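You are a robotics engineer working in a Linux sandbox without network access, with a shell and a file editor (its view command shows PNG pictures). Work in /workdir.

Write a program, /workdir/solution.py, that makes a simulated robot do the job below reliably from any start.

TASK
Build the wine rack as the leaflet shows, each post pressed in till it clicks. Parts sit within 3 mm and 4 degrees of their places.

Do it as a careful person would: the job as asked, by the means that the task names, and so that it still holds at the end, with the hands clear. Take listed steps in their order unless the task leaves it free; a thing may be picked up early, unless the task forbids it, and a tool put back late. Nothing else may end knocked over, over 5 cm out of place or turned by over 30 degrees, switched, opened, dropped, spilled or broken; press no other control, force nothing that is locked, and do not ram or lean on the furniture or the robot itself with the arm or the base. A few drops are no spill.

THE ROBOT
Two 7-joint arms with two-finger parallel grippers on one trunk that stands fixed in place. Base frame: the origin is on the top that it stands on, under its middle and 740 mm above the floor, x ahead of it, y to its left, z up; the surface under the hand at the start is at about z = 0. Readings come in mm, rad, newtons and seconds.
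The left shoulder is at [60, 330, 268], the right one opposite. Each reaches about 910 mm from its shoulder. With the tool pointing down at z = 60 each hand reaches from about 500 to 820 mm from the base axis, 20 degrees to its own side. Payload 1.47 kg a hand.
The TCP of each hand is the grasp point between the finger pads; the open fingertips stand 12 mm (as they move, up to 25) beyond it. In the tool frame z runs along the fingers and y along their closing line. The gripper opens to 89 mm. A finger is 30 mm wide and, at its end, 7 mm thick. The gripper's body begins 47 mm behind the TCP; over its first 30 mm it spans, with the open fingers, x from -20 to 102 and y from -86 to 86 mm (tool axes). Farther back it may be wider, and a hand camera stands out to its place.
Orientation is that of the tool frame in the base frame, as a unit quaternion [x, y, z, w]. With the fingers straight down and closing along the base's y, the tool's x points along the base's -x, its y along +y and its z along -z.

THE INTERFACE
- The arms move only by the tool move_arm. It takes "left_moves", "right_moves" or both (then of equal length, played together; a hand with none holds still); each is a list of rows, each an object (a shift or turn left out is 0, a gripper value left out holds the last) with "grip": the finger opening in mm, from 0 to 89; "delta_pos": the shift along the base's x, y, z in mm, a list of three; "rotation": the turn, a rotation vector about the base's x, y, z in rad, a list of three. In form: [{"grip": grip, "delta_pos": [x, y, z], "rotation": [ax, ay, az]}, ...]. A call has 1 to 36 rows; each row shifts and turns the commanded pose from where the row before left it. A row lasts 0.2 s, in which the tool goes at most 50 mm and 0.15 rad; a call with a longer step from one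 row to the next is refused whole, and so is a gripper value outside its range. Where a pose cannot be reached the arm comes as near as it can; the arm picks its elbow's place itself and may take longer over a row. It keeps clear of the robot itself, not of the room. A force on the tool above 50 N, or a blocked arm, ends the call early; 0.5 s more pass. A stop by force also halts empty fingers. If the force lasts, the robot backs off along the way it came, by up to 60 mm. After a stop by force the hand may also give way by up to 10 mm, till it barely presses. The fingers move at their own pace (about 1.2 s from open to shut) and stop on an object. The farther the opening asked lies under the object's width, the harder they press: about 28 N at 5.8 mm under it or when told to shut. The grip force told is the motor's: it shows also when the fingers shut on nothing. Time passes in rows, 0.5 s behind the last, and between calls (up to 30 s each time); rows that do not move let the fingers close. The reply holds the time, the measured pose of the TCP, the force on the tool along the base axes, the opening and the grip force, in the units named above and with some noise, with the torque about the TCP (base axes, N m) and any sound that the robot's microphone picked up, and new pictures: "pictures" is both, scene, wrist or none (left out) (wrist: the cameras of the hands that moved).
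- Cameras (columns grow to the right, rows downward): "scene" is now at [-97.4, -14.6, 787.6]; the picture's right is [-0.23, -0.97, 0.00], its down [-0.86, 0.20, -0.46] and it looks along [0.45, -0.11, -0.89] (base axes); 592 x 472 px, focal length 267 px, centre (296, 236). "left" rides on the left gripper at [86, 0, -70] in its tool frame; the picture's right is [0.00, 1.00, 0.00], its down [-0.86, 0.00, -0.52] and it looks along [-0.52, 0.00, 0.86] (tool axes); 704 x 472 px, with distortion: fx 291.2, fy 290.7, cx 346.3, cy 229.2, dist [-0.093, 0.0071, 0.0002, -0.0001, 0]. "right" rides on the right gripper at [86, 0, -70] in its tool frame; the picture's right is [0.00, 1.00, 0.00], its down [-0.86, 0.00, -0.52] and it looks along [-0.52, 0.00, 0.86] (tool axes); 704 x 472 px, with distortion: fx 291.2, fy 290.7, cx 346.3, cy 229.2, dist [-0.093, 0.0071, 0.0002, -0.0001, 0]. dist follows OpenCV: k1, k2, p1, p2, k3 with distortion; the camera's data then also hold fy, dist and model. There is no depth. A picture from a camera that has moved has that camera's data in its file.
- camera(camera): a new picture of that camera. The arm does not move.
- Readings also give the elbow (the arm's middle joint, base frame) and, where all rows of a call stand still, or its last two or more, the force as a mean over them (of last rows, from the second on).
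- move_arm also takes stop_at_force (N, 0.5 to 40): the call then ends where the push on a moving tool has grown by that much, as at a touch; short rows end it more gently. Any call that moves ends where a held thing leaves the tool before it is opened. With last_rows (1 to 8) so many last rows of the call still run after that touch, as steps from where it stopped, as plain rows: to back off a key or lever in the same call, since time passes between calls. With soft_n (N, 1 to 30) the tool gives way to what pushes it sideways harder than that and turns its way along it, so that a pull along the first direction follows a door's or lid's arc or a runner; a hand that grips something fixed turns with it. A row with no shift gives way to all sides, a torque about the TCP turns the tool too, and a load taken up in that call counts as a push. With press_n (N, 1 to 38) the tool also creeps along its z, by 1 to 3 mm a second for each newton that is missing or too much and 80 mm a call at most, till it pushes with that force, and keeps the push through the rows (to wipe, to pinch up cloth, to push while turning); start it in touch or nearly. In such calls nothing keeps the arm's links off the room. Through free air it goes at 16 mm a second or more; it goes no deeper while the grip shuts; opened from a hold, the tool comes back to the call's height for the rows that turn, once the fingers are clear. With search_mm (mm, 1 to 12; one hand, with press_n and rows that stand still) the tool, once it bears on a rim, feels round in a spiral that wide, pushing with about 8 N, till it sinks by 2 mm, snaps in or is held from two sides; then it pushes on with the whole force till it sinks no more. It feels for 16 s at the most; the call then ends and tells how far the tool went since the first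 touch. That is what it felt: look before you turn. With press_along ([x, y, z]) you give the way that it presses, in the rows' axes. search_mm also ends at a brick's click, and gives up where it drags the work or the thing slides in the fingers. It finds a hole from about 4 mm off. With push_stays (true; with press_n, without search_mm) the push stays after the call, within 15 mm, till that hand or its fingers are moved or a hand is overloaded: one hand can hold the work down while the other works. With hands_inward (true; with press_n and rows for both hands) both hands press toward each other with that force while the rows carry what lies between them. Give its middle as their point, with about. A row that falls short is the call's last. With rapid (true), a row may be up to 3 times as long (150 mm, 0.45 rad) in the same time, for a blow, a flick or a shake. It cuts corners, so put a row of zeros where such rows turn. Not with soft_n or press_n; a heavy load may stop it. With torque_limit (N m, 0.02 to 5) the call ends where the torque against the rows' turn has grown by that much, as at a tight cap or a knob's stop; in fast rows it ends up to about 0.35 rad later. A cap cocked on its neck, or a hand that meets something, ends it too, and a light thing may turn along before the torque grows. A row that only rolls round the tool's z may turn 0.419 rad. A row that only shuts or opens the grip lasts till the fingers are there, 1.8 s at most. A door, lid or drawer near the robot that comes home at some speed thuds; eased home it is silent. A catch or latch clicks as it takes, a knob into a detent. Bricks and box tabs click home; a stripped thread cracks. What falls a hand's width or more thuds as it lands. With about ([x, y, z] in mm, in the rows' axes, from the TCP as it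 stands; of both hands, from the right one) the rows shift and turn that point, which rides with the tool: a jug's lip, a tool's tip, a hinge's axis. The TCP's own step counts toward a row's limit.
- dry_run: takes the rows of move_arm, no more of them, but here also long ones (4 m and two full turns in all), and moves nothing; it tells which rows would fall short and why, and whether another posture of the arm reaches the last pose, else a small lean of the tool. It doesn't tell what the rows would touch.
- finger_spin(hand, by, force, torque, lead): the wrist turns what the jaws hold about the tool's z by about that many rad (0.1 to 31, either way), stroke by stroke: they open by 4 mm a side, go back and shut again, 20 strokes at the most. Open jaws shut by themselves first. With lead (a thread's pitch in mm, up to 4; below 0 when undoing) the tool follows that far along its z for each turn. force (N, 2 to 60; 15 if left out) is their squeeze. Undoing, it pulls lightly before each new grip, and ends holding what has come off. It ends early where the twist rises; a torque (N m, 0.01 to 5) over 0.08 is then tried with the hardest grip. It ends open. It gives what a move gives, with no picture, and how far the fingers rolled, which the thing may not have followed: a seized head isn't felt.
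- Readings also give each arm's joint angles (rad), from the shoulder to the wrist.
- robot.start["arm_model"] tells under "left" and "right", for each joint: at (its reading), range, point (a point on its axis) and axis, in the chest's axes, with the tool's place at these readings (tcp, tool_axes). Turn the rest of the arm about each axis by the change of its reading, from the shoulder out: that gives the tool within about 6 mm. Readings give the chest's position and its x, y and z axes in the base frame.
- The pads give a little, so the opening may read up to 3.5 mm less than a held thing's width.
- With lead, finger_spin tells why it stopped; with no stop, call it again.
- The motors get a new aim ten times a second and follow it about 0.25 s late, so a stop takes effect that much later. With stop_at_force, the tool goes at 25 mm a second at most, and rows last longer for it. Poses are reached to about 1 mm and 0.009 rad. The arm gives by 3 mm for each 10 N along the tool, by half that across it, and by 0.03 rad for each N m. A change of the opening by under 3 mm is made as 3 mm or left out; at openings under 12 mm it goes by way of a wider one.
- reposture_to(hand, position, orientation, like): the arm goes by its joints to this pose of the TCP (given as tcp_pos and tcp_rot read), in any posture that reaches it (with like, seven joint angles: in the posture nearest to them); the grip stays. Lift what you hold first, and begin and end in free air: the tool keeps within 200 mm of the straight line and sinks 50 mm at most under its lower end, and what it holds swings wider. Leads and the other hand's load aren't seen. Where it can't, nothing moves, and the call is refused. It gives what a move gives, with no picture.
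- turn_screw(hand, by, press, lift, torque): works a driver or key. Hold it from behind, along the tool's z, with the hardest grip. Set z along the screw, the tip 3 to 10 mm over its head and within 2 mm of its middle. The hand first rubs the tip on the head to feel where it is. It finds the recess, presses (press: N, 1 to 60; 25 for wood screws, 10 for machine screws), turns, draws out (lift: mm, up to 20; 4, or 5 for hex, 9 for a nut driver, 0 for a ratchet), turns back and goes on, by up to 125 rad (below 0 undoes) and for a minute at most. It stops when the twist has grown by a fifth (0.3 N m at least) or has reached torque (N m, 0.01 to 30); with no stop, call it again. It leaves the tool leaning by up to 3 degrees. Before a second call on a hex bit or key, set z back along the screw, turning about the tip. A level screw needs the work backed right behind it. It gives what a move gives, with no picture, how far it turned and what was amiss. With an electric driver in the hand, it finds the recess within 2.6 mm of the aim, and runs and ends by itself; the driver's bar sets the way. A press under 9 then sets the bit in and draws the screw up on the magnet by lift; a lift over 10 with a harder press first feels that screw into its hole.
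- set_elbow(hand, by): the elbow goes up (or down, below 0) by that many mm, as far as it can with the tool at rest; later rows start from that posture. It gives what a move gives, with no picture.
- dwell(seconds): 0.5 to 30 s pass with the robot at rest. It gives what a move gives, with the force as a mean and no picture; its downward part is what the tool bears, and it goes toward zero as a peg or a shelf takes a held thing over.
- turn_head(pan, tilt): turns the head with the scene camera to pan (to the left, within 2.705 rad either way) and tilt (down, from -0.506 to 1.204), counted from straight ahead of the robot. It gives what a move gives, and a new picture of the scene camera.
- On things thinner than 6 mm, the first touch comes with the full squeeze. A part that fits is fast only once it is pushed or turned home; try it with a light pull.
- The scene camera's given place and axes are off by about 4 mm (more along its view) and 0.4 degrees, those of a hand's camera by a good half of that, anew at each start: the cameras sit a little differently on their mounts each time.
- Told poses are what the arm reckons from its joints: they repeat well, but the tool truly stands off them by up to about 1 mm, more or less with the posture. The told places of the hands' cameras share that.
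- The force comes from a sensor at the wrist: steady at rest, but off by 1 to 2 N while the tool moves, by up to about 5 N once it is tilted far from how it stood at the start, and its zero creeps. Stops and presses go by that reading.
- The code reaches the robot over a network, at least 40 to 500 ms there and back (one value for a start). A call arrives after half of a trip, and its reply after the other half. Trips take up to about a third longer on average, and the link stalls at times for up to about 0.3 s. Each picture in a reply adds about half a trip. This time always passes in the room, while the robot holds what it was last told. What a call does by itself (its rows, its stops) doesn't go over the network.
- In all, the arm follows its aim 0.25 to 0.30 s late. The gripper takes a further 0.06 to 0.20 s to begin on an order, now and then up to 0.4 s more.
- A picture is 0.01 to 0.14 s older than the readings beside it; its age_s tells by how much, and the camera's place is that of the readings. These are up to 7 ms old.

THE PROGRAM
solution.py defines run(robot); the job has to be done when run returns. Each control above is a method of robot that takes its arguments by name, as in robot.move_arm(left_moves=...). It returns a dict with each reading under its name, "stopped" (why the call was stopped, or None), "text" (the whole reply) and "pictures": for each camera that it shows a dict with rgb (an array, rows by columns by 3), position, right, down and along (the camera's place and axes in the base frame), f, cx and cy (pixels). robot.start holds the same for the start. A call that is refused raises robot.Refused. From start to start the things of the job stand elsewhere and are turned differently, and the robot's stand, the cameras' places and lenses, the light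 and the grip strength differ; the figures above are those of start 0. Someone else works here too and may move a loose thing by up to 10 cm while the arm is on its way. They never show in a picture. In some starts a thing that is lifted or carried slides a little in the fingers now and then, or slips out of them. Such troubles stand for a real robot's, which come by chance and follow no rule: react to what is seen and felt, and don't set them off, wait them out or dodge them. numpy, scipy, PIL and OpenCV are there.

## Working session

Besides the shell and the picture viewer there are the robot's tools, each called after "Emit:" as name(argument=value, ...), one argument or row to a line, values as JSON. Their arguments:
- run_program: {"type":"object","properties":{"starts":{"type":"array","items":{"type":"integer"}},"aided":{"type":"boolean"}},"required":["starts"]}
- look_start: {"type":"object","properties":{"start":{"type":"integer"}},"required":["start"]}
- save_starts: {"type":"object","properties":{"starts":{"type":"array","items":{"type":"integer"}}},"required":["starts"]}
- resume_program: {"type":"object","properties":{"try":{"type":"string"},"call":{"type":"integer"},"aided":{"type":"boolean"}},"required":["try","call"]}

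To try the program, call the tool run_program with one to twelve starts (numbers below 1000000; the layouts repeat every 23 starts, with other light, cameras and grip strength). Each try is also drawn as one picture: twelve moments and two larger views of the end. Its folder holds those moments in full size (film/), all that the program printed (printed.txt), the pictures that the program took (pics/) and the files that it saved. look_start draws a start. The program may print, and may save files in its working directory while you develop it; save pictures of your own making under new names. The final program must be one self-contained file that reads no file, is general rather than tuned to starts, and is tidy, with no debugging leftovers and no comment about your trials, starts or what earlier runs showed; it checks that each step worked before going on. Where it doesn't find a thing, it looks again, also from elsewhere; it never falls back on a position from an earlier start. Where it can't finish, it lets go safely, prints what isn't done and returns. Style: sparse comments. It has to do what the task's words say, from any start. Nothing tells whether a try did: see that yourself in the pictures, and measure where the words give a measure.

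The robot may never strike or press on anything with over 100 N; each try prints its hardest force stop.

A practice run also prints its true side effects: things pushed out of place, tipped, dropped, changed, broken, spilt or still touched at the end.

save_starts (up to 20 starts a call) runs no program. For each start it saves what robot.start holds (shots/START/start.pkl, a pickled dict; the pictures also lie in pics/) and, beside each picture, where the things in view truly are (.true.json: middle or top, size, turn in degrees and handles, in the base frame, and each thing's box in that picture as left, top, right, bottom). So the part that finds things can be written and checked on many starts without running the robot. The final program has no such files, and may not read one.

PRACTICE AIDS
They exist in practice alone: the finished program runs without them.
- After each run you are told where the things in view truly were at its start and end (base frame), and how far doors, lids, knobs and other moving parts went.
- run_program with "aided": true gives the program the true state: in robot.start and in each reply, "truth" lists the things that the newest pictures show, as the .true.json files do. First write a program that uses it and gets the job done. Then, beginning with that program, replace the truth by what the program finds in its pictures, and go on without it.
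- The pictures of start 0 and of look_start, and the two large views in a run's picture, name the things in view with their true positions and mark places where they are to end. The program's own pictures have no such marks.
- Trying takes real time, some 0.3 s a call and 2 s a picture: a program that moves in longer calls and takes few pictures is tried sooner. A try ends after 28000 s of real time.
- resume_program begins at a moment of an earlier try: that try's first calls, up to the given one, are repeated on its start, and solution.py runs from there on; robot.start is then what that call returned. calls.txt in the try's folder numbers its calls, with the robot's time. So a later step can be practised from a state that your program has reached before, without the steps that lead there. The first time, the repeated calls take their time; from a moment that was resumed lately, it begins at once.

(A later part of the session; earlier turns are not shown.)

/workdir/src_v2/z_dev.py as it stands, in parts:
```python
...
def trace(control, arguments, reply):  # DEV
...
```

```bash
cd /workdir && echo C; awk '/^PLAIN/{f=1} /^STEP 10 /&&f{exit} f' runs/021_start83/trace.txt | awk '/^STEP 8/{f=1} f' | cut -c1-215 | head -120
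```

```text
C
STEP 8 bottle rail call 313
  pick left [271.51 100.35 142.15  94.41  -0.04  -0.01] grasp [ 0.  0. 13.  0. -0.  0.] 44.0 0.41
   #314 t=529/687 left 1 rows [0 0 0] 44.0  -> [390.9, 222.3, 303.4] F[-0.3, -0.1, -0.1] w43.6 
   #315 t=531/688 left rep dq 0.01  -> [271.8, 99.9, 265.2] F[-0.3, 0.1, 0.1] w43.6 
   #316 t=532/689 left 1 rows [-0.1  0.1 -0. ]   -> [271.1, 100.2, 265.1] F[-0.3, -0.2, -0.1] w43.6 
    confirm bottle rail [272.32 101.22 142.15  94.44  -0.04  -0.01] [ 0.81  0.87 -0.  ] 0.9 0.9 177.5
   #318 t=534/691 left 3 rows [  0.9   0.9 -71.4]   -> [272.8, 101.9, 193.7] F[-0.5, 0.1, 0.2] w43.6 
    confirm bottle rail [272.17 101.55 142.16  94.4   -0.05  -0.01] [-0.15  0.33  0.01] 0.88 0.88 164.5
   #320 t=537/693 left 4 rows [ -0.2   0.2 -38.5]  {'stop_at_force': 6} -> [271.9, 101.6, 155.5] F[-0.2, -0.1, 0.2] w43.6 
   #321 t=538/694 left 1 rows [0 0 0] 0.0  -> [271.8, 101.8, 155.5] F[-0.5, -0.2, 0.0] w22.0 
   #322 t=540/697 left 3 rows [ 0.  -0.  19.9]   -> [271.6, 101.3, 174.9] F[-0.4, -0.1, -1.4] w22.0 
   #323 t=541/698 left 4 rows [ 0.1  0.  90. ]   -> [271.3, 101.6, 266.0] F[-0.3, -0.1, -1.1] w22.0 
    in hand [-0.37  0.97 -0.19  0.1   0.04  0.01] 0.71 [-0.11  0.98 -1.11  0.16  0.33  0.3 ] 0.92 85.0
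    SLID
   #325 t=544/702 left rep dq 0.01  -> [437.7, 69.0, 411.8] F[-0.6, 0.2, -1.2] w22.0 
   REFUSED [472.9  325.15 234.86  14.54 -43.45 153.25] [ 1.14 -0.79 -0.88  2.57  1.95 -0.44 -1.98] [ 1.01 -0.68 -0.46  2.51  0.96  0.42 -1.32] it found no way there; nothing moved
   REFUSED [453.3  404.53 188.54  37.37 -35.67 145.93] [ 0.87 -0.72 -0.9   2.7   1.78 -0.3  -1.6 ] [ 1.01 -0.68 -0.46  2.51  0.96  0.42 -1.32] it found no way there; nothing moved
   REFUSED [504.63 353.86 248.74  14.81 -49.96 156.04] [ 0.93 -0.62 -0.78  2.59  1.76 -0.23 -1.79] [ 1.01 -0.68 -0.46  2.51  0.96  0.42 -1.32] it found no way there; nothing moved
   REFUSED [526.39 324.52 292.52  -7.68 -55.48 175.05] [ 1.13 -0.63 -0.8   2.48  1.72 -0.4  -1.94] [ 1.01 -0.68 -0.46  2.51  0.96  0.42 -1.32] it found no way there; nothing moved
   REFUSED [437.95 346.02 177.77  14.74 -34.63 164.83] [ 1.11 -0.62 -0.86  2.64  1.96 -0.5  -1.82] [ 1.01 -0.68 -0.46  2.51  0.96  0.42 -1.32] it found no way there; nothing moved
   REFUSED [496.28 324.92 243.46   2.32 -46.75 169.06] [ 1.17 -0.62 -0.83  2.53  1.83 -0.46 -1.89] [ 1.01 -0.68 -0.46  2.51  0.96  0.42 -1.32] it found no way there; nothing moved
SETBACK the left arm found no free way
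STEP 8 bottle rail call 325
   #326 t=548/706 left rep dq 0.00  -> [437.8, 68.9, 471.8] F[-0.6, 0.1, -0.9] w22.0 
   #327 t=550/709 left rep dq 0.03  -> [309.9, -126.5, 140.5] F[-0.4, -0.1, -0.9] w22.0 
   #328 t=552/711 left 4 rows [  0.1   0.6 -95.1]   -> [309.8, -126.3, 45.7] F[-0.3, -0.8, 0.7] w22.0 
   #329 t=554/713 left 12 rows [  0.1   0.1 -35.1]  {'stop_at_force': 4} -> [310.3, -126.2, 29.8] F[-1.4, 1.3, 3.8] w22.0 ["stopped in row 8 (left hand): the force on the tool changed by as much as was asked; the co
   #330 t=556/714 left 1 rows [0 0 0] 44.0  -> [310.3, -126.2, 29.7] F[-0.4, -0.2, 0.1] w43.6 
   #331 t=557/715 left 3 rows [ 0.  -0.7 89.9]   -> [309.5, -126.9, 119.7] F[-0.5, -0.2, -0.6] w43.6 
STEP 8 bottle rail call 331
  pick left [ 519.47 -190.28   18.01   89.09    0.      0.  ] grasp [25.  0. 20.  0. -0.  0.] 44.0 2.26
   #332 t=558/716 left 1 rows [0 0 0] 44.0  -> [309.7, -127.3, 119.5] F[-0.2, -0.2, -0.3] w43.6 
   #333 t=561/717 left rep dq 0.02  -> [520.5, -165.1, 148.5] F[-0.6, -0.2, 0.0] w43.6 
   #334 t=562/717 left 1 rows [-0.2 -0.1 -0.2]   -> [519.9, -165.4, 148.3] F[-0.4, -0.1, -0.1] w43.6 
    confirm bottle rail [ 520.14 -188.87   18.01   89.04   -0.      0.  ] [0.66 1.41 0.  ] 0.83 0.83 161.0
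    confirm bottle rail [ 309.2  -125.57   18.8     0.05   -0.19   -0.28] [-0.87 -0.36  1.23] 0.94 0.94 237.0
   #336 t=564/719 left 4 rows [  0.7   1.4 -78.6]   -> [520.5, -163.4, 68.7] F[-0.3, -0.4, 0.3] w43.6 
    confirm bottle rail [ 519.84 -187.87   18.02   89.09   -0.      0.  ] [-0.3  1.   0. ] 0.8 0.8 155.0
    confirm bottle rail [ 308.96 -125.52   18.8     0.03   -0.22   -0.17] [-0.24  0.05  0.01] 0.95 0.95 153.5
   #338 t=567/721 left 4 rows [ -0.3   0.9 -31.3]  {'stop_at_force': 6} -> [520.5, -163.4, 38.0] F[-0.4, 0.0, 0.1] w43.6 
   #339 t=568/722 left 1 rows [0 0 0] 0.0  -> [520.5, -163.4, 38.1] F[-0.3, 0.1, -0.1] w22.0 
   #340 t=570/724 left 3 rows [-0.   0.1 20. ]   -> [519.6, -162.8, 57.5] F[-0.6, 0.2, -1.4] w22.0 
   #341 t=571/726 left 4 rows [ 0.1 -0.  90.1]   -> [520.3, -162.4, 147.7] F[-0.5, 0.1, -0.9] w22.0 
    in hand [ 0.04  0.8  -0.2   0.04 -0.06  0.01] 0.84 [ 0.94  0.79 -1.32  0.06  0.1   0.01] 0.96 81.0
    SLID
   #343 t=573/729 left rep dq 0.01  -> [519.5, -163.1, 226.2] F[-0.1, -0.2, -0.8] w22.0 
   #344 t=576/732 left rep dq 0.00  -> [270.8, 125.8, 270.2] F[-0.2, -0.2, -1.0] w22.0 
   #345 t=577/733 left 2 rows [  0.1  -0.1 -49.8]   -> [271.0, 125.4, 221.0] F[-0.5, -0.2, -0.9] w22.0 
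    in hand [ 0.06  0.01 -0.    0.01  0.04 -0.01] 0.93 [ 0.17 -0.   -0.14  0.01  0.11 -0.08] 0.94 81.0
    rack [1.08 0.56 0.01] 0.08 0.8 464.5
    bearer 4 [0. 0. 0.] 0.0 0
    bearer 6 [0. 0. 0.] 0.0 0
   #347 t=579/736 left 2 rows [  1.1   0.6 -37. ]   -> [272.1, 126.3, 184.0] F[-0.3, 0.0, -0.5] w22.0 
    in hand [ 0.05  0.01 -0.01  0.02  0.03 -0.02] 0.94 [ 0.16 -0.01 -0.15  0.01  0.11 -0.08] 0.95 81.0
    rack [-0.14  0.45  0.01] 0.06 0.7 390.0
    bearer 4 [0. 0. 0.] 0.0 0
    bearer 6 [0. 0. 0.] 0.0 0
   #349 t=580/738 left 1 rows [-0.2  0.3 -6. ]   -> [272.1, 126.3, 178.0] F[-0.1, -0.3, -1.1] w22.0 
   #350 t=582/740 left 11 rows [ -0.   0. -31.]  {'stop_at_force': 12} -> [272.6, 126.1, 175.2] F[-0.4, 0.5, 0.1] w22.0 ["stopped in row 5 (left hand): the force on the tool changed by as much as was asked; the comm
    down [  0.36  -0.68 -14.34   0.02   0.39   0.06] [-0.4  0.5  0.1] [] 
   #351 t=586/750 left 3 rows [0 0 0]  {'press_n': 14, 'search_mm': 3, 'press_along': [0, 0, -1]} -> [274.0, 128.1, 167.3] F[-0.9, -0.2, 1.0] w22.0 ['the left tool went since the first touch: [1.5, 2.2, -7.5]', 'sto
    search [-1.51 -2.25 -6.44 -0.07  1.01 -0.62] [-0.9 -0.2  1. ] [] ['the left tool went since the first touch: [1.5, 2.2, -7.5]']
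SETBACK the bottle rail didn't go in
   #352 t=588/752 left 4 rows [ 0.9  0.1 80. ]   -> [274.9, 128.2, 248.0] F[-0.2, -0.2, -1.2] w22.0 
STEP 8 bottle rail call 352
   #353 t=590/754 left rep dq 0.00  -> [271.8, 126.6, 270.6] F[-0.4, 0.0, -1.1] w22.0 
   #354 t=591/755 left 2 rows [  0.   -0.  -49.9]   -> [271.8, 126.5, 220.2] F[-0.2, -0.2, -1.0] w22.0 
    in hand [-1.37 -0.09 -0.04 -0.18  0.03 -0.  ] 0.56 [-0.89 -0.01 -0.15  0.03  2.74 -0.11] 0.96 85.0
    SLID
    rack [-0.27 -0.49  0.01] -0.05 0.81 456.5
    bearer 4 [0. 0. 0.] 0.0 0
    bearer 6 [0. 0. 0.] 0.0 0
   #356 t=592/758 left 2 rows [ -0.2  -1.4 -37. ]   -> [271.4, 125.1, 183.1] F[-0.5, 0.0, -1.2] w22.0 
    in hand [ 0.01 -0.   -0.    0.   -0.   -0.01] 0.97 [ 0.02 -0.01 -0.    0.    0.   -0.07] 0.97 85.0
    rack [0.23 0.22 0.01] -0.01 0.77 382.0
    bearer 4 [0. 0. 0.] 0.0 0
    bearer 6 [0. 0. 0.] 0.0 0
   #358 t=594/760 left 1 rows [ 0.3  0.2 -5.9]   -> [272.5, 125.0, 177.6] F[-0.4, -0.2, -0.8] w22.0 
   #359 t=596/763 left 11 rows [ -0.1   0.  -31. ]  {'stop_at_force': 12} -> [272.9, 125.0, 175.1] F[-0.6, 0.6, 0.3] w22.0 ["stopped in row 5 (left hand): the force on the tool changed by as much as was asked; the c
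    down [ -0.34  -0.94 -14.39  -0.02   0.27   0.16] [-0.6  0.6  0.3] [] 
   #360 t=600/773 left 3 rows [0 0 0]  {'press_n': 14, 'search_mm': 3, 'press_along': [0, 0, -1]} -> [273.5, 127.1, 167.5] F[-0.9, -0.5, 1.1] w22.0 ['the left tool went since the first touch: [1.4, 2.3, -7.5]', 'sto
    search [-2.02 -1.71 -6.7  -0.1   0.58 -0.18] [-0.9 -0.5  1.1] [] ['the left tool went since the first touch: [1.4, 2.3, -7.5]']
SETBACK the bottle rail didn't go in
   #361 t=602/775 left 4 rows [ 0.1  0.  80. ]   -> [273.5, 126.8, 247.8] F[-0.3, 0.0, -0.9] w22.0 
STEP 8 bottle rail call 361
   #362 t=604/778 left rep dq 0.02  -> [271.8, 125.3, 270.8] F[-0.5, 0.0, -1.0] w22.0 
   #363 t=606/779 left 3 rows [  0.2   0.  -50. ]   -> [272.1, 125.2, 220.0] F[-0.4, 0.0, -1.1] w22.0 
    in hand [-1.56 -0.15 -0.05 -0.18  0.02  0.  ] 0.51 [-1.19  0.01 -0.03  0.04  3.13 -0.05] 0.98 110.5
    SLID
    rack [0.19 0.01 0.01] 0.03 0.79 440.0
    bearer 4 [0. 0. 0.] 0.0 0
    bearer 6 [0. 0. 0.] 0.0 0
   #365 t=607/781 left 2 rows [  0.3  -1.2 -37. ]   -> [272.3, 123.5, 183.8] F[-0.4, -0.1, -1.1] w22.0 
    in hand [ 0.    0.02 -0.   -0.01 -0.   -0.  ] 0.98 [-0.    0.01  0.   -0.01 -0.   -0.02] 0.98 110.5
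    rack [0.   0.53 0.01] 0.03 0.72 381.5
    bearer 4 [0. 0. 0.] 0.0 0
    bearer 6 [0. 0. 0.] 0.0 0
   #367 t=609/784 left 1 rows [ 0.   0.6 -6. ]   -> [271.8, 124.9, 177.6] F[-0.3, -0.1, -1.1] w22.0 
   #368 t=610/786 left 11 rows [  0.1  -0.1 -31. ]  {'stop_at_force': 12} -> [272.6, 124.0, 174.9] F[-0.4, 0.3, 0.3] w22.0 ["stopped in row 4 (left hand): the force on the tool changed by as much as was asked; the c
    down [ -0.89  -0.31 -14.3    0.24   0.23  -0.13] [-0.4  0.3  0.3] [] 
   #369 t=614/795 left 3 rows [0 0 0]  {'press_n': 14, 'search_mm': 3, 'press_along': [0, 0, -1]} -> [272.2, 126.2, 167.5] F[-0.8, -0.5, 1.6] w22.0 ['the left tool went since the first touch: [-0.7, 2.2, -7.5]', 'st
    search [-2.36 -0.09 -6.72 -0.07  0.85 -0.66] [-0.8 -0.5  1.6] [] ['the left tool went since the first touch: [-0.7, 2.2, -7.5]']
SETBACK the bottle rail didn't go in
   #370 t=616/797 left 4 rows [ 0.7  0.1 80. ]   -> [273.3, 126.7, 247.4] F[-0.3, -0.1, -1.0] w22.0 
   #371 t=621/803 left rep dq 0.07  -> [573.4, 89.5, 419.1] F[-0.4, 0.6, -1.0] w22.0 
   REFUSED [ 397.12  362.31  336.78   40.8   -37.87 -154.22] [-1.4  -0.17  1.73  1.94  2.52 -1.35 -1.75] [-0.48 -0.36  1.01  2.22  1.27 -0.04 -1.26] it found no way there; nothing moved
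   REFUSED [ 519.23  365.64  213.45  -16.93  -34.17 -150.1 ] [-1.25  0.03  1.61  2.35  1.89 -0.61 -1.91] [-0.48 -0.36  1.01  2.22  1.27 -0.04 -1.26] it found no way there; nothing moved
   REFUSED [ 533.78  341.83  201.95   -7.24  -38.94 -161.73] [-1.08  0.1   1.45  2.34  1.83 -0.57 -1.72] [-0.48 -0.36  1.01  2.22  1.27 -0.04 -1.26] it found no way there; nothing moved
   REFUSED [ 520.81  365.94  265.21    2.19  -42.48 -155.74] [-1.19 -0.01  1.56  2.21  2.03 -0.76 -1.78] [-0.48 -0.36  1.01  2.22  1.27 -0.04 -1.26] it found no way there; nothing moved
   REFUSED [ 361.98  409.85  152.69   21.18  -13.27 -167.27] [-1.57  0.42  1.84  2.45  2.23 -1.   -1.87] [-0.48 -0.36  1.01  2.22  1.27 -0.04 -1.26] it found no way there; nothing moved
   REFUSED [463.42 380.76 152.27  15.98 -22.53 178.99] [-1.43  0.41  1.65  2.29  2.21 -0.7  -2.03] [-0.48 -0.36  1.01  2.22  1.27 -0.04 -1.26] it found no way there; nothing moved
SETBACK the left arm found no free way
STEP 8 bottle rail call 371
   #372 t=626/811 left rep dq 0.00  -> [271.9, 125.1, 271.0] F[-0.3, 0.0, -1.1] w22.0 
   #373 t=627/812 left 3 rows [  0.3  -0.2 -50.1]   -> [272.3, 123.8, 220.4] F[-0.3, 0.2, -1.1] w22.0 
    in hand [-1.67  0.01  0.06  0.06  0.04 -0.  ] 0.66 [-2.7   0.05  2.14  0.06  1.09  0.12] 0.98 119.0
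    SLID
    rack [ 0.13 -0.7   0.01] -0.04 0.79 436.5
    bearer 4 [0. 0. 0.] 0.0 0
    bearer 6 [0. 0. 0.] 0.0 0
```

```bash
cd /workdir && cat > tmp/st.py <<'E'
import glob,re,sys,collections,numpy as np
np.set_printoptions(precision=2,suppress=True,linewidth=170)
D=collections.defaultdict(list); N=collections.Counter(); H=collections.defaultdict(list)
for f in sorted(sum((glob.glob('/workdir/runs/%s*/trace.txt'%r) for r in sys.argv[1:]),[])):
    first=False
    for l in open(f):
        if l.startswith('STEP'): n=int(l.split()[1]); kind=' '.join(l.split()[2:-2]); key=('rail' if 'rail' in kind else kind, 'base' if n<3 else 'up')
        v=[np.array(a.split(),float) for a in re.findall(r'\[([-0-9. ]+)\]',l)]
        if l.startswith('  pick'): first=True; hand=l.split()[1]; g=v[1]
        if l.startswith('    in hand') and first:
            first=False
            if abs(g[4])<1 and abs(g[5])<1 and abs(v[1][2])<3: H[kind].append(v[1][[0,1,2,4]]); H[f[-17:-10],hand].append(v[1][[0,1,2,4]])
        if l.startswith('    down'): N[key]+=1; d=v[0]
        if l.startswith('    search'): D[key].append(np.r_[d[:3],v[0][:3]])
for k in sorted(N):
    a=np.array(D[k]); print(k,len(a),'of',N[k]); 
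    if len(a): print('   x',a[:,3].round(1)); print('   y',a[:,4].round(1)); print('   z0',a[:,2].round(0)); print('   z',a[:,5].round(0))
for k in H:
    if len(H[k])>3: print(k,len(H[k]),np.median(H[k],0),np.std(H[k],0))
E
python tmp/st.py 020 021
```

```text
('post', 'up') 25 of 166
   x [-0.4 -0.5  0.1  0.3  0.3 -0.3 -0.8 -2.7  0.2 -1.1 -1.4  0.   0.7  2.2  0.7 -1.  -0.2 -2.7 -1.5 -0.1 -7.6 -0.5 -0.9  0.8 -0.6]
   y [ 0.4 -1.4 -0.6  0.1  2.2 -0.3  2.5 -3.2 -0.2  0.2  0.8  0.5  0.8  3.6 -1.6  0.9  0.4  4.   2.6  0.4 -2.3 -0.3  1.1 -0.5 -0.5]
   z0 [-13. -12. -13. -14. -13. -13. -12. -12. -12. -13. -14. -13. -12. -12. -12. -12. -13. -12. -14. -12. -14. -14. -12. -13. -13.]
   z [  0.  -1.  -1.  -1.  -1.   1.  -0.   1.  -0.  -1.   1.  -0.   0.  -0.  -0.  -1.  -1.  -1.  -1.  -1. -12.  -2.  -1.  -0.   1.]
('rail', 'base') 11 of 42
   x [-0.1 -0.7 -5.9  6.7  3.8  3.   5.3 -1.1 -5.4 -1.6 -0.5]
   y [ 1.4 -2.3 -3.7 -4.2 -1.8 -4.  -1.9 -2.  -5.5  0.6 -2.1]
   z0 [ -6. -15. -12. -13. -15. -12. -13.  -8. -11. -13. -12.]
   z [-1. -1.  3.  1. -0.  4.  1. -1.  5.  0.  1.]
('rail', 'up') 25 of 87
   x [-2.6 -1.6 -1.4 -2.   2.2  0.6 -0.1  2.1  2.4 -2.4 -2.  -0.5 -4.  -0.8 -0.6 -1.5 -2.  -2.4 -1.  -1.2 -3.   0.2 -2.7 -1.1 -2.5]
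   y [ 2.5 -2.8 -1.2 -1.1 -1.7  1.1  1.   3.   0.8 -0.6 -1.8 -0.3  0.2 -0.1 -1.4 -2.2 -1.7 -0.1  0.  -0.2 -0.8 -2.  -2.3  1.   0.8]
   z0 [-13. -14. -13. -15. -15. -13. -13. -12.  -7. -13. -12. -12. -12. -13. -12. -14. -14. -14. -15. -13. -16.  -8. -13. -13. -13.]
   z [-1.  1.  2. -8. -2. -0. -0. -0. -2. -0.  1.  1.  0. -0.  0. -6. -7. -7. -1.  0. -8. -1. -0.  0.  1.]
('top bar', 'up') 16 of 45
   x [ 2.1  4.6  0.4  2.5 -0.9 -5.7 -0.7  3.7  1.9 -0.2  0.   3.4  0.1 -2.  -1.7  1.7]
   y [ 1.4  1.4 -2.4 -0.9  1.  -0.5 -0.4  0.8  0.  -1.8 -0.5  1.2  7.8 -0.2  1.6  5.3]
   z0 [-15. -15. -15. -15. -10. -14. -13.  -9.  -5. -14. -13. -13. -13. -11. -10. -13.]
   z [ -8.  -8. -15. -10.   1.   0.  -6.   1.   0.  -6.  -6.  -0.  -1.  -4.   3.  -0.]
neck rail 49 [ 0.39  0.39 -0.53  0.15] [0.45 0.31 0.37 0.14]
('start47', 'right') 5 [-0.34 -0.07  0.1  -0.08] [0.64 0.04 0.24 0.31]
bottle rail 55 [ 0.16  0.42 -0.4   0.05] [0.49 0.35 0.43 0.26]
post 122 [-0.29  0.51 -0.17  0.36] [0.55 0.37 0.52 0.38]
('start47', 'left') 6 [-0.57  0.56  0.14  0.28] [0.38 0.07 0.46 0.23]
top bar 24 [ 0.08  0.48 -0.6   0.14] [0.78 0.36 0.47 0.61]
('start48', 'right') 6 [ 0.32  0.46 -0.64  0.44] [0.76 0.04 0.17 0.22]
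('start48', 'left') 4 [-0.95  0.45  0.27  0.58] [0.48 0.06 0.35 0.22]
('start51', 'right') 6 [ 0.47  0.39 -0.93  0.44] [0.48 0.16 0.51 0.15]
('start51', 'left') 9 [ 0.2   0.27 -0.16  0.19] [0.6  0.05 0.5  0.16]
('start53', 'right') 5 [ 0.32  0.27 -0.27  0.02] [0.79 0.05 0.56 0.33]
('start53', 'left') 5 [-0.05  0.42  0.14  0.16] [0.86 0.12 0.53 0.75]
('start58', 'right') 11 [ 0.13  0.91 -0.64  0.24] [0.51 0.08 0.48 0.79]
('start59', 'right') 6 [ 0.5   0.36 -0.14 -0.41] [0.41 0.08 0.2  0.36]
('start59', 'left') 8 [-0.09  0.59 -0.16  0.08] [0.35 0.07 0.24 0.24]
('start60', 'left') 9 [ 0.17  0.48 -0.84  0.14] [0.31 0.09 0.14 0.32]
('start64', 'right') 9 [-0.37  0.24 -0.43  0.29] [1.14 0.05 0.2  0.22]
('start64', 'left') 6 [ 0.59  0.36 -0.3  -0.01] [0.82 0.09 0.32 0.44]
('start72', 'right') 5 [ 0.22  0.38 -1.54  0.73] [0.91 0.04 0.19 0.33]
('start72', 'left') 7 [ 0.06  0.74 -0.78  0.28] [0.16 0.07 0.45 0.17]
('start75', 'right') 5 [-0.05 -0.09 -0.75  0.3 ] [0.25 0.05 0.4  0.19]
('start75', 'left') 8 [ 0.1  -0.04 -0.35  0.19] [0.34 0.1  0.27 0.13]
('start77', 'left') 12 [-0.13  0.15 -0.15  0.35] [0.42 0.05 0.29 0.21]
('start79', 'left') 10 [ 0.05  0.6  -0.1   0.17] [0.52 0.1  0.2  0.16]
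('start80', 'left') 11 [-0.07  0.07 -0.22  0.22] [0.44 0.06 0.2  0.18]
('start83', 'right') 4 [-0.03  0.72 -0.19  0.11] [0.41 0.03 0.31 0.23]
('start83', 'left') 9 [ 0.12  0.97 -0.84  0.45] [0.34 0.09 0.64 0.23]
('start84', 'left') 13 [-0.1   0.73 -0.4   0.43] [0.5  0.1  0.25 0.23]
('start86', 'left') 11 [-0.47  0.07 -0.02  0.26] [0.57 0.09 0.78 0.34]
('start88', 'left') 7 [ 0.36  0.61 -0.59  0.07] [0.42 0.08 0.2  0.31]
('start89', 'right') 8 [ 0.14  0.34 -0.55  0.23] [0.34 0.06 0.23 0.13]
('start89', 'left') 5 [-0.03  0.35 -0.69  0.29] [0.36 0.04 0.27 0.22]
('start90', 'right') 13 [-0.19  1.23 -0.49  0.26] [0.61 0.08 0.44 0.34]
('start91', 'left') 12 [ 0.14  0.68 -0.51 -0.01] [0.54 0.06 0.28 0.28]
```

```bash
cd /workdir && ls && wc -l src/* && ls runs | tail -30
```

```text
__pycache__
b.sh
pics
runs
shots
solution.py
src
src_v1
src_v2
start0
tmp
x.sh
    73 src/a_geom.py
   273 src/b_shapes.py
   180 src/c_search.py
   327 src/c_vision.py
   109 src/d_kin.py
   202 src/e_arm.py
   148 src/f_rig.py
   208 src/g_lookout.py
   188 src/h_plan.py
   392 src/i_build.py
    29 src/z_dev.py
  2129 total
016_start13
016_start2
016_start4
016_start7
017_start13
018_start0
019_start0
019_start16
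019_start4
019_start9
020_start47
020_start48
020_start51
020_start53
020_start58
020_start59
020_start60
020_start64
021_start72
021_start75
021_start77
021_start79
021_start80
021_start83
021_start84
021_start86
021_start88
021_start89
021_start90
021_start91
```

```bash
cd /workdir && cat src/a_geom.py src/b_shapes.py
```

```text
"""Builds the wine rack: base, then rails and posts tier by tier, then the two top bars."""
import collections
import functools
import itertools
import math

import cv2
import numpy as np
from numpy.linalg import inv as inverse
from scipy import ndimage
from scipy.spatial.transform import Rotation

HANDS = ("left", "right")
EX, EY, EZ = np.eye(3)


# ---------------------------------------------------------------- rigid frames

def unit(v):
    v = np.asarray(v, float)
    return v / np.maximum(np.linalg.norm(v, axis=-1, keepdims=True), 1e-12)


def frame(pos=(0, 0, 0), rot=None):
    T = np.eye(4)
    T[:3, 3] = pos
    if rot is not None:
        T[:3, :3] = rot
    return T


def rotvec(v):
    return Rotation.from_rotvec(v).as_matrix()


def turn(axis, angle):
    return frame(rot=rotvec(np.asarray(axis, float) * angle))


def times(R, v):
    return np.einsum("...ij,...j->...i", R, v)


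def apply(T, points):
    return np.asarray(points, float) @ T[:3, :3].T + T[:3, 3]


def shifted(T, by):
    return frame(T[:3, 3] + by, T[:3, :3])


def step_between(A, B):
    """Shift and rotation vector (base axes) that lead from A to B."""
    return B[:3, 3] - A[:3, 3], Rotation.from_matrix(B[:3, :3] @ A[:3, :3].T).as_rotvec()


def gap_between(A, B):
    shift, spin = step_between(A, B)
    return np.linalg.norm(shift), np.linalg.norm(spin)


def blend(A, B, t):
    shift, spin = step_between(A, B)
    return frame(A[:3, 3] + t * shift, rotvec(t * spin) @ A[:3, :3])


def tool_down(pos, yaw, lean=0.0):
    """Fingers down, the camera looking toward `yaw`; `lean` tips the view down."""
    return frame(pos, rotvec(EZ * yaw) @ rotvec(EY * lean) @ np.diag([-1.0, 1.0, -1.0]))


def heading(T):
    return math.atan2(T[1, 0], T[0, 0])
from a_geom import *  # DEV


# ---------------------------------------------------------------- shapes (mm)

PEG_X, PEG_Y, PEG_LENGTH = 110.0, 65.0, 14.0
THIN_PEG, THICK_PEG, HOLE_R = 4.3, 5.7, 5.85
BOARD, RAIL_HEIGHT, POST_BODY, WIDTH = 22.0, 36.0, 66.0, 22.0
TIER = RAIL_HEIGHT + POST_BODY
HOLDER_SOCKETS = (-97.5, -32.5, 32.5, 97.5)
SIGNS = (-1, 1)


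def box(centre, half, rot=np.eye(3), round_=False):
    """A solid as rows: centre, three axes, half sizes, and a flag for a cylinder along z."""
    return np.vstack([centre, np.asarray(rot).T, half, [round_, 0, 0]]).astype(float)


def span(x, y, z):
    low, high = np.sort([x, y, z]).T
    return box((low + high) / 2, (high - low) / 2)


def placed(T, solids):
    """Solids (n, 6, 3) carried by one frame or by a stack of frames."""
    out = np.broadcast_to(solids, T.shape[:-2] + solids.shape).copy()
    out[..., :4, :] = solids[:, :4] @ np.swapaxes(T[..., None, :3, :3], -1, -2)
    out[..., 0, :] += T[..., None, :3, 3]
    return out


def grown(solids, by):
    out = solids.copy()
    out[..., 4, :] += by
    return out


def lowest(solids):
    return solids[..., 0, 2] - (np.abs(solids[..., 1:4, 2]) * solids[..., 4, :]).sum(-1)


def highest(solids):
    return 2 * solids[..., 0, 2] - lowest(solids)


class Shape:
    """Sharp edges, round sides, points on the faces and solids of a part, about its own middle."""

    def __init__(self, colour):
        self.colour = colour
        self.edges, self.sides, self.skin, self.solids = [], [], [], []

    def edge(self, points, tangents, face_a, face_b, weight):
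        rows = np.broadcast_arrays(points, tangents, face_a, face_b, np.full(3, float(weight)))
        self.edges.append(np.stack(rows, 1))

    def line(self, a, b, face_a, face_b, weight=1.0, step=5.0):
        a, b = np.array(a, float), np.array(b, float)
        count = max(1, round((np.linalg.norm(b - a) - 3) / step))
        t = (np.arange(count)[:, None] + 0.5) / count
        self.edge(a + t * (b - a), unit(b - a), face_a, face_b, weight)

    def ring(self, centre, radius, up, outward, weight=1.0, count=16):
        angle = np.arange(count) * 2 * np.pi / count
        radial = np.stack([np.cos(angle), np.sin(angle), 0 * angle], 1)
        self.edge(centre + radius * radial, np.cross(EZ, radial), up * EZ, outward * radial, weight)

    def rod(self, x, y, z, radius, weight=1.0, step=3.0):
        self.solids.append(box([x, y, np.mean(z)], [radius, radius, abs(z[1] - z[0]) / 2], round_=True))
        self.sides += [[x, y, h, radius, weight] for h in np.arange(min(z) + 2, max(z) - 1.9, step)]

    def peg(self, x, y, foot, up, radius):
        self.rod(x, y, (foot, foot + up * (PEG_LENGTH - 0.5)), radius, 1.5, 2.0)
        self.ring([x, y, foot + up * (PEG_LENGTH - 1.2)], radius - 0.1, up, 1)

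    def slab(self, x, y, z, weight=1.0, step=5.0, skip=()):
        limits = np.array([x, y, z], float)
        for along in range(3):
            i, j = [k for k in range(3) if k != along]
            for si, sj in itertools.product((0, 1), repeat=2):
                if (along, sj) in skip:
                    continue
                ends = np.zeros((2, 3))
                ends[:, along], ends[:, i], ends[:, j] = limits[along], limits[i, si], limits[j, sj]
                self.line(*ends, SIGNS[si] * np.eye(3)[i], SIGNS[sj] * np.eye(3)[j], weight, step)
        self.solids.append(span(x, y, z))

    def paint(self, xs, ys, zs, normal):
        self.skin += [[point, normal] for point in itertools.product(xs, ys, zs)]

    def finish(self):
        self.edges = np.concatenate(self.edges)
        self.sides = np.array(self.sides, float).reshape(-1, 5)
        self.skin, self.solids = np.array(self.skin, float), np.array(self.solids)
        low = (self.solids[:, 0] - self.solids[:, 4]).min(0)
        high = (self.solids[:, 0] + self.solids[:, 4]).max(0)
        self.half = (high - low) / 2
        return self


def base_shape():
    shape = Shape("base")
    shape.slab((-134.6, 134.6), (-87.6, 87.6), (-17.6, 3.2), 0.5, 7.0)
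    for sx, sy in itertools.product(SIGNS, SIGNS):
        shape.peg(sx * PEG_X, sy * PEG_Y, 4, 1, THIN_PEG)
    shape.paint(np.linspace(-125, 125, 9), np.linspace(-78, 78, 6), [4], EZ)
    return shape.finish()


def rail_shape(colour, notch, depth, middle=47.0):
    shape, top, side = Shape(colour), RAIL_HEIGHT / 2, WIDTH / 2
    shape.slab((-125, 125), (-side, side), (-top, top), skip=[(0, 1)])
    shape.solids = [span((-125, 125), (-side, side), (-top, top - depth))]
    inner, outer = middle - notch, middle + notch
    for x in ((-125, -outer), (-inner, inner), (outer, 125)):
        shape.solids.append(span(x, (-side, side), (top - depth - 2, top)))
        for s in SIGNS:
            shape.line([x[0], s * side, top], [x[1], s * side, top], s * EY, EZ)
    radius = (notch ** 2 + depth ** 2) / (2 * depth)
    opening = math.asin(notch / radius)
    angle = np.linspace(-0.85, 0.85, round(notch / 2))[:, None] * opening
    inward = -np.sin(angle) * EX + np.cos(angle) * EZ
    for s, t in itertools.product(SIGNS, SIGNS):
        x = s * middle + t * notch
        wall = -t * math.sin(opening) * EX + math.cos(opening) * EZ
        shape.line([x, -side, top], [x, side, top], wall, EZ, step=2.5)
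        centre = np.array([s * middle, t * side, top - depth + radius])
        shape.edge(centre - radius * inward, np.cross(inward, EY), t * EY, inward, 1.0)
        shape.ring([s * PEG_X, 0, t * top], HOLE_R, t, -1, 1.5, 20)
    xs = np.linspace(-120, 120, 25)
    shape.paint([-120, -95, -85, -8, 0, 8, 85, 95, 120], [-5, 5], [top], EZ)
    shape.paint(xs[np.abs(np.abs(xs) - PEG_X) > 8], [0], [-top], -EZ)
    for s in SIGNS:
        shape.paint(xs, [s * side], [-4], s * EY)
    return shape.finish()


def post_shape():
    shape = Shape("black")
    shape.rod(0, 0, (-POST_BODY / 2, POST_BODY / 2), WIDTH / 2 - 0.2)
    for s in SIGNS:
        shape.ring([0, 0, s * (POST_BODY / 2 - 0.4)], WIDTH / 2 - 0.3, s, 1, 1.0, 24)
        shape.peg(0, 0, s * POST_BODY / 2, s, THIN_PEG if s > 0 else THICK_PEG)
    for angle in np.arange(8) * np.pi / 4:
        out = np.array([math.cos(angle), math.sin(angle), 0])
        shape.paint([out[0] * 10], [out[1] * 10], np.linspace(-26, 26, 7), out)
    return shape.finish()


def bar_shape():
    shape, side = Shape("red"), WIDTH / 2
    shape.slab((-79.6, 79.6), (-side + 0.4, side - 0.4), (-1.4, 15.4), step=4.0)
    xs = np.linspace(-50, 50, 11)
    for s in SIGNS:
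        shape.peg(s * PEG_Y, 0, -2, -1, THICK_PEG)
        shape.paint(xs, [s * side], [7], s * EY)
        shape.paint(xs, [-5, 5], [7 + 9 * s], s * EZ)
    return shape.finish()


def holder_shape():
    """The block that the posts come in; its x axis runs under their row."""
    shape = Shape("ochre")
    shape.slab((-122.5, 122.5), (-24, 80), (-9, 9), 0.6, 7.0)
    for s in SIGNS:
        shape.ring([s * PEG_Y, 60, 9], 6.5, 1, -1)
    shape.paint(np.linspace(-115, 115, 11), [22, 40, 70], [9], EZ)
    return shape.finish()


def leaflet_shape():
    """The board that shows the steps, upright on the middle of its foot."""
    shape = Shape("cream")
    shape.line([0, -211, 0], [0, 211, 0], -EX, -EZ, step=8.0)
    for s in SIGNS:
        shape.line([0, s * 211, 0], [0, s * 211, 297], -EX, s * EY, step=6.0)
    shape.solids.append(span((0, 330), (-211, 211), (0, 320)))
    return shape.finish()


LEAFLET = leaflet_shape()
SHAPES = {"base": base_shape(), "neck rail": rail_shape("pine", 15.1, 10.8),
          "bottle rail": rail_shape("walnut", 32.0, 16.0), "post": post_shape(),
          "top bar": bar_shape(), "holder": holder_shape()}


def joined(shapes, poses):
    """Upright shapes as one."""
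    whole = Shape(shapes[0].colour)
    for shape, pose in zip(shapes, poses):
        edges, sides = shape.edges.copy(), shape.sides.copy()
        edges[:, :4] = edges[:, :4] @ pose[:3, :3].T
        edges[:, 0] += pose[:3, 3]
        sides[:, :3] = apply(pose, sides[:, :3])
        whole.edges.append(edges)
        whole.sides += list(sides)
        whole.solids += list(placed(pose, shape.solids))
    whole.skin = shapes[0].skin
    return whole.finish()


def fingertip(opening):
    """How far the fingertips stand beyond the TCP."""
    return math.sqrt(55.0 ** 2 - (opening / 2 - 9) ** 2) - 30


def gripper_solids(opening):
    """Fingers first (six solids), then the body, the camera and the wrist."""
    tip, inside = fingertip(opening), opening / 2
    knuckle = np.array([np.interp(opening, [22, 40, 60, 89], v) for v in ([55, 64, 73, 81], [-44, -50, -58, -69])])
    root = np.array([inside + 10, tip - 46])
    along = unit(knuckle - root)
    solids = []
    for s in SIGNS:
        solids.append(span((-15.5, 15.5), (s * inside, s * (inside + 7.5)), (tip - 10, tip)))
        solids.append(span((-15.5, 15.5), (s * inside, s * (inside + 13)), (tip - 42, tip - 10)))
        solids.append(span((-17, 17), (s * inside, s * (inside + 16)), (-60, tip - 42)))
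    for s in SIGNS:
        middle = (root + knuckle) / 2
        rot = np.array([[1, 0, 0], [0, s * along[0], -along[1]], [0, along[1], s * along[0]]])
        solids.append(box([0, s * middle[0], middle[1]], [10, np.linalg.norm(knuckle - root) / 2 + 5, 8], rot))
        solids.append(span((-8, 8), (s * 45, s * (knuckle[0] + 7)), (-92, knuckle[1])))
    solids += [span((-24, 31), (-52, 52), (-80, -47)), span((-36, 38), (-52, 52), (-160, -80)),
               span((38, 80), (-6, 6), (-125, -88)), span((72, 114), (-16, 16), (-100, -54)),
               span((-42, 42), (-42, 42), (-215, -160))]
    return np.array(solids)


# ---------------------------------------------------------------- clearances

def extent(solids):
    return (np.abs(solids[..., 1:4, :]) * solids[..., 4, :, None]).sum(-2)


def nearest_in(solids, points):
    """The nearest point of each box, or of each cylinder's axis."""
    half = solids[:, 4] * np.where(solids[:, 5, :1] > 0, EZ, 1)
    local = np.clip(times(solids[:, 1:4], points - solids[:, 0]), -half, half)
    return solids[:, 0] + (local[:, :, None] * solids[:, 1:4]).sum(1)


def gaps(a, b):
    """A lower bound on the distance of each pair of solids, below zero where they overlap."""
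    on_b = nearest_in(b, nearest_in(a, nearest_in(b, a[:, 0])))
    crossed = np.cross(a[:, 1:4, None], b[:, None, 1:4]).reshape(-1, 9, 3)
    normals = np.concatenate([a[:, 1:4], b[:, 1:4], crossed, (on_b - nearest_in(a, on_b))[:, None]], 1)
    normals = unit(normals + 1e-6 * EZ)
    gap = np.abs(times(normals, b[:, 0] - a[:, 0]))
    for solids in (a, b):
        x, y, z = np.moveaxis(np.abs(normals @ np.swapaxes(solids[:, 1:4], 1, 2)) * solids[:, None, 4], -1, 0)
        gap -= z + np.where(solids[:, 5, :1] > 0, np.hypot(x, y), x + y)
    return gap.max(1)


def clearance(movers, others, cap=30.0):
    """The least gap, up to `cap`, from each set of movers (n, m, 6, 3) to the other solids."""
    apart = (np.abs(movers[:, :, None, 0] - others[..., None, :, 0, :])
             - extent(movers)[:, :, None] - extent(others)[..., None, :, :])
    n, i, j = np.nonzero((apart < cap).all(-1))
    least = np.full(len(movers), float(cap))
    np.minimum.at(least, n, gaps(movers[n, i], others[j] if others.ndim == 3 else others[n, j]))
    return least


def slab_below(height):
    return span((-2000, 2000), (-2000, 2000), (-100, height))[None]


def sunk(shape, pose, others):
    """How deep a part in this pose would be in the table or, pegs aside, in the other solids."""
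    own = placed(pose, shape.solids)
    bodies = [solids[solids[:, 4, 0] > HOLE_R] for solids in (own, others)]
    return -min(lowest(own).min(), clearance(bodies[0][None], bodies[1])[0])
```

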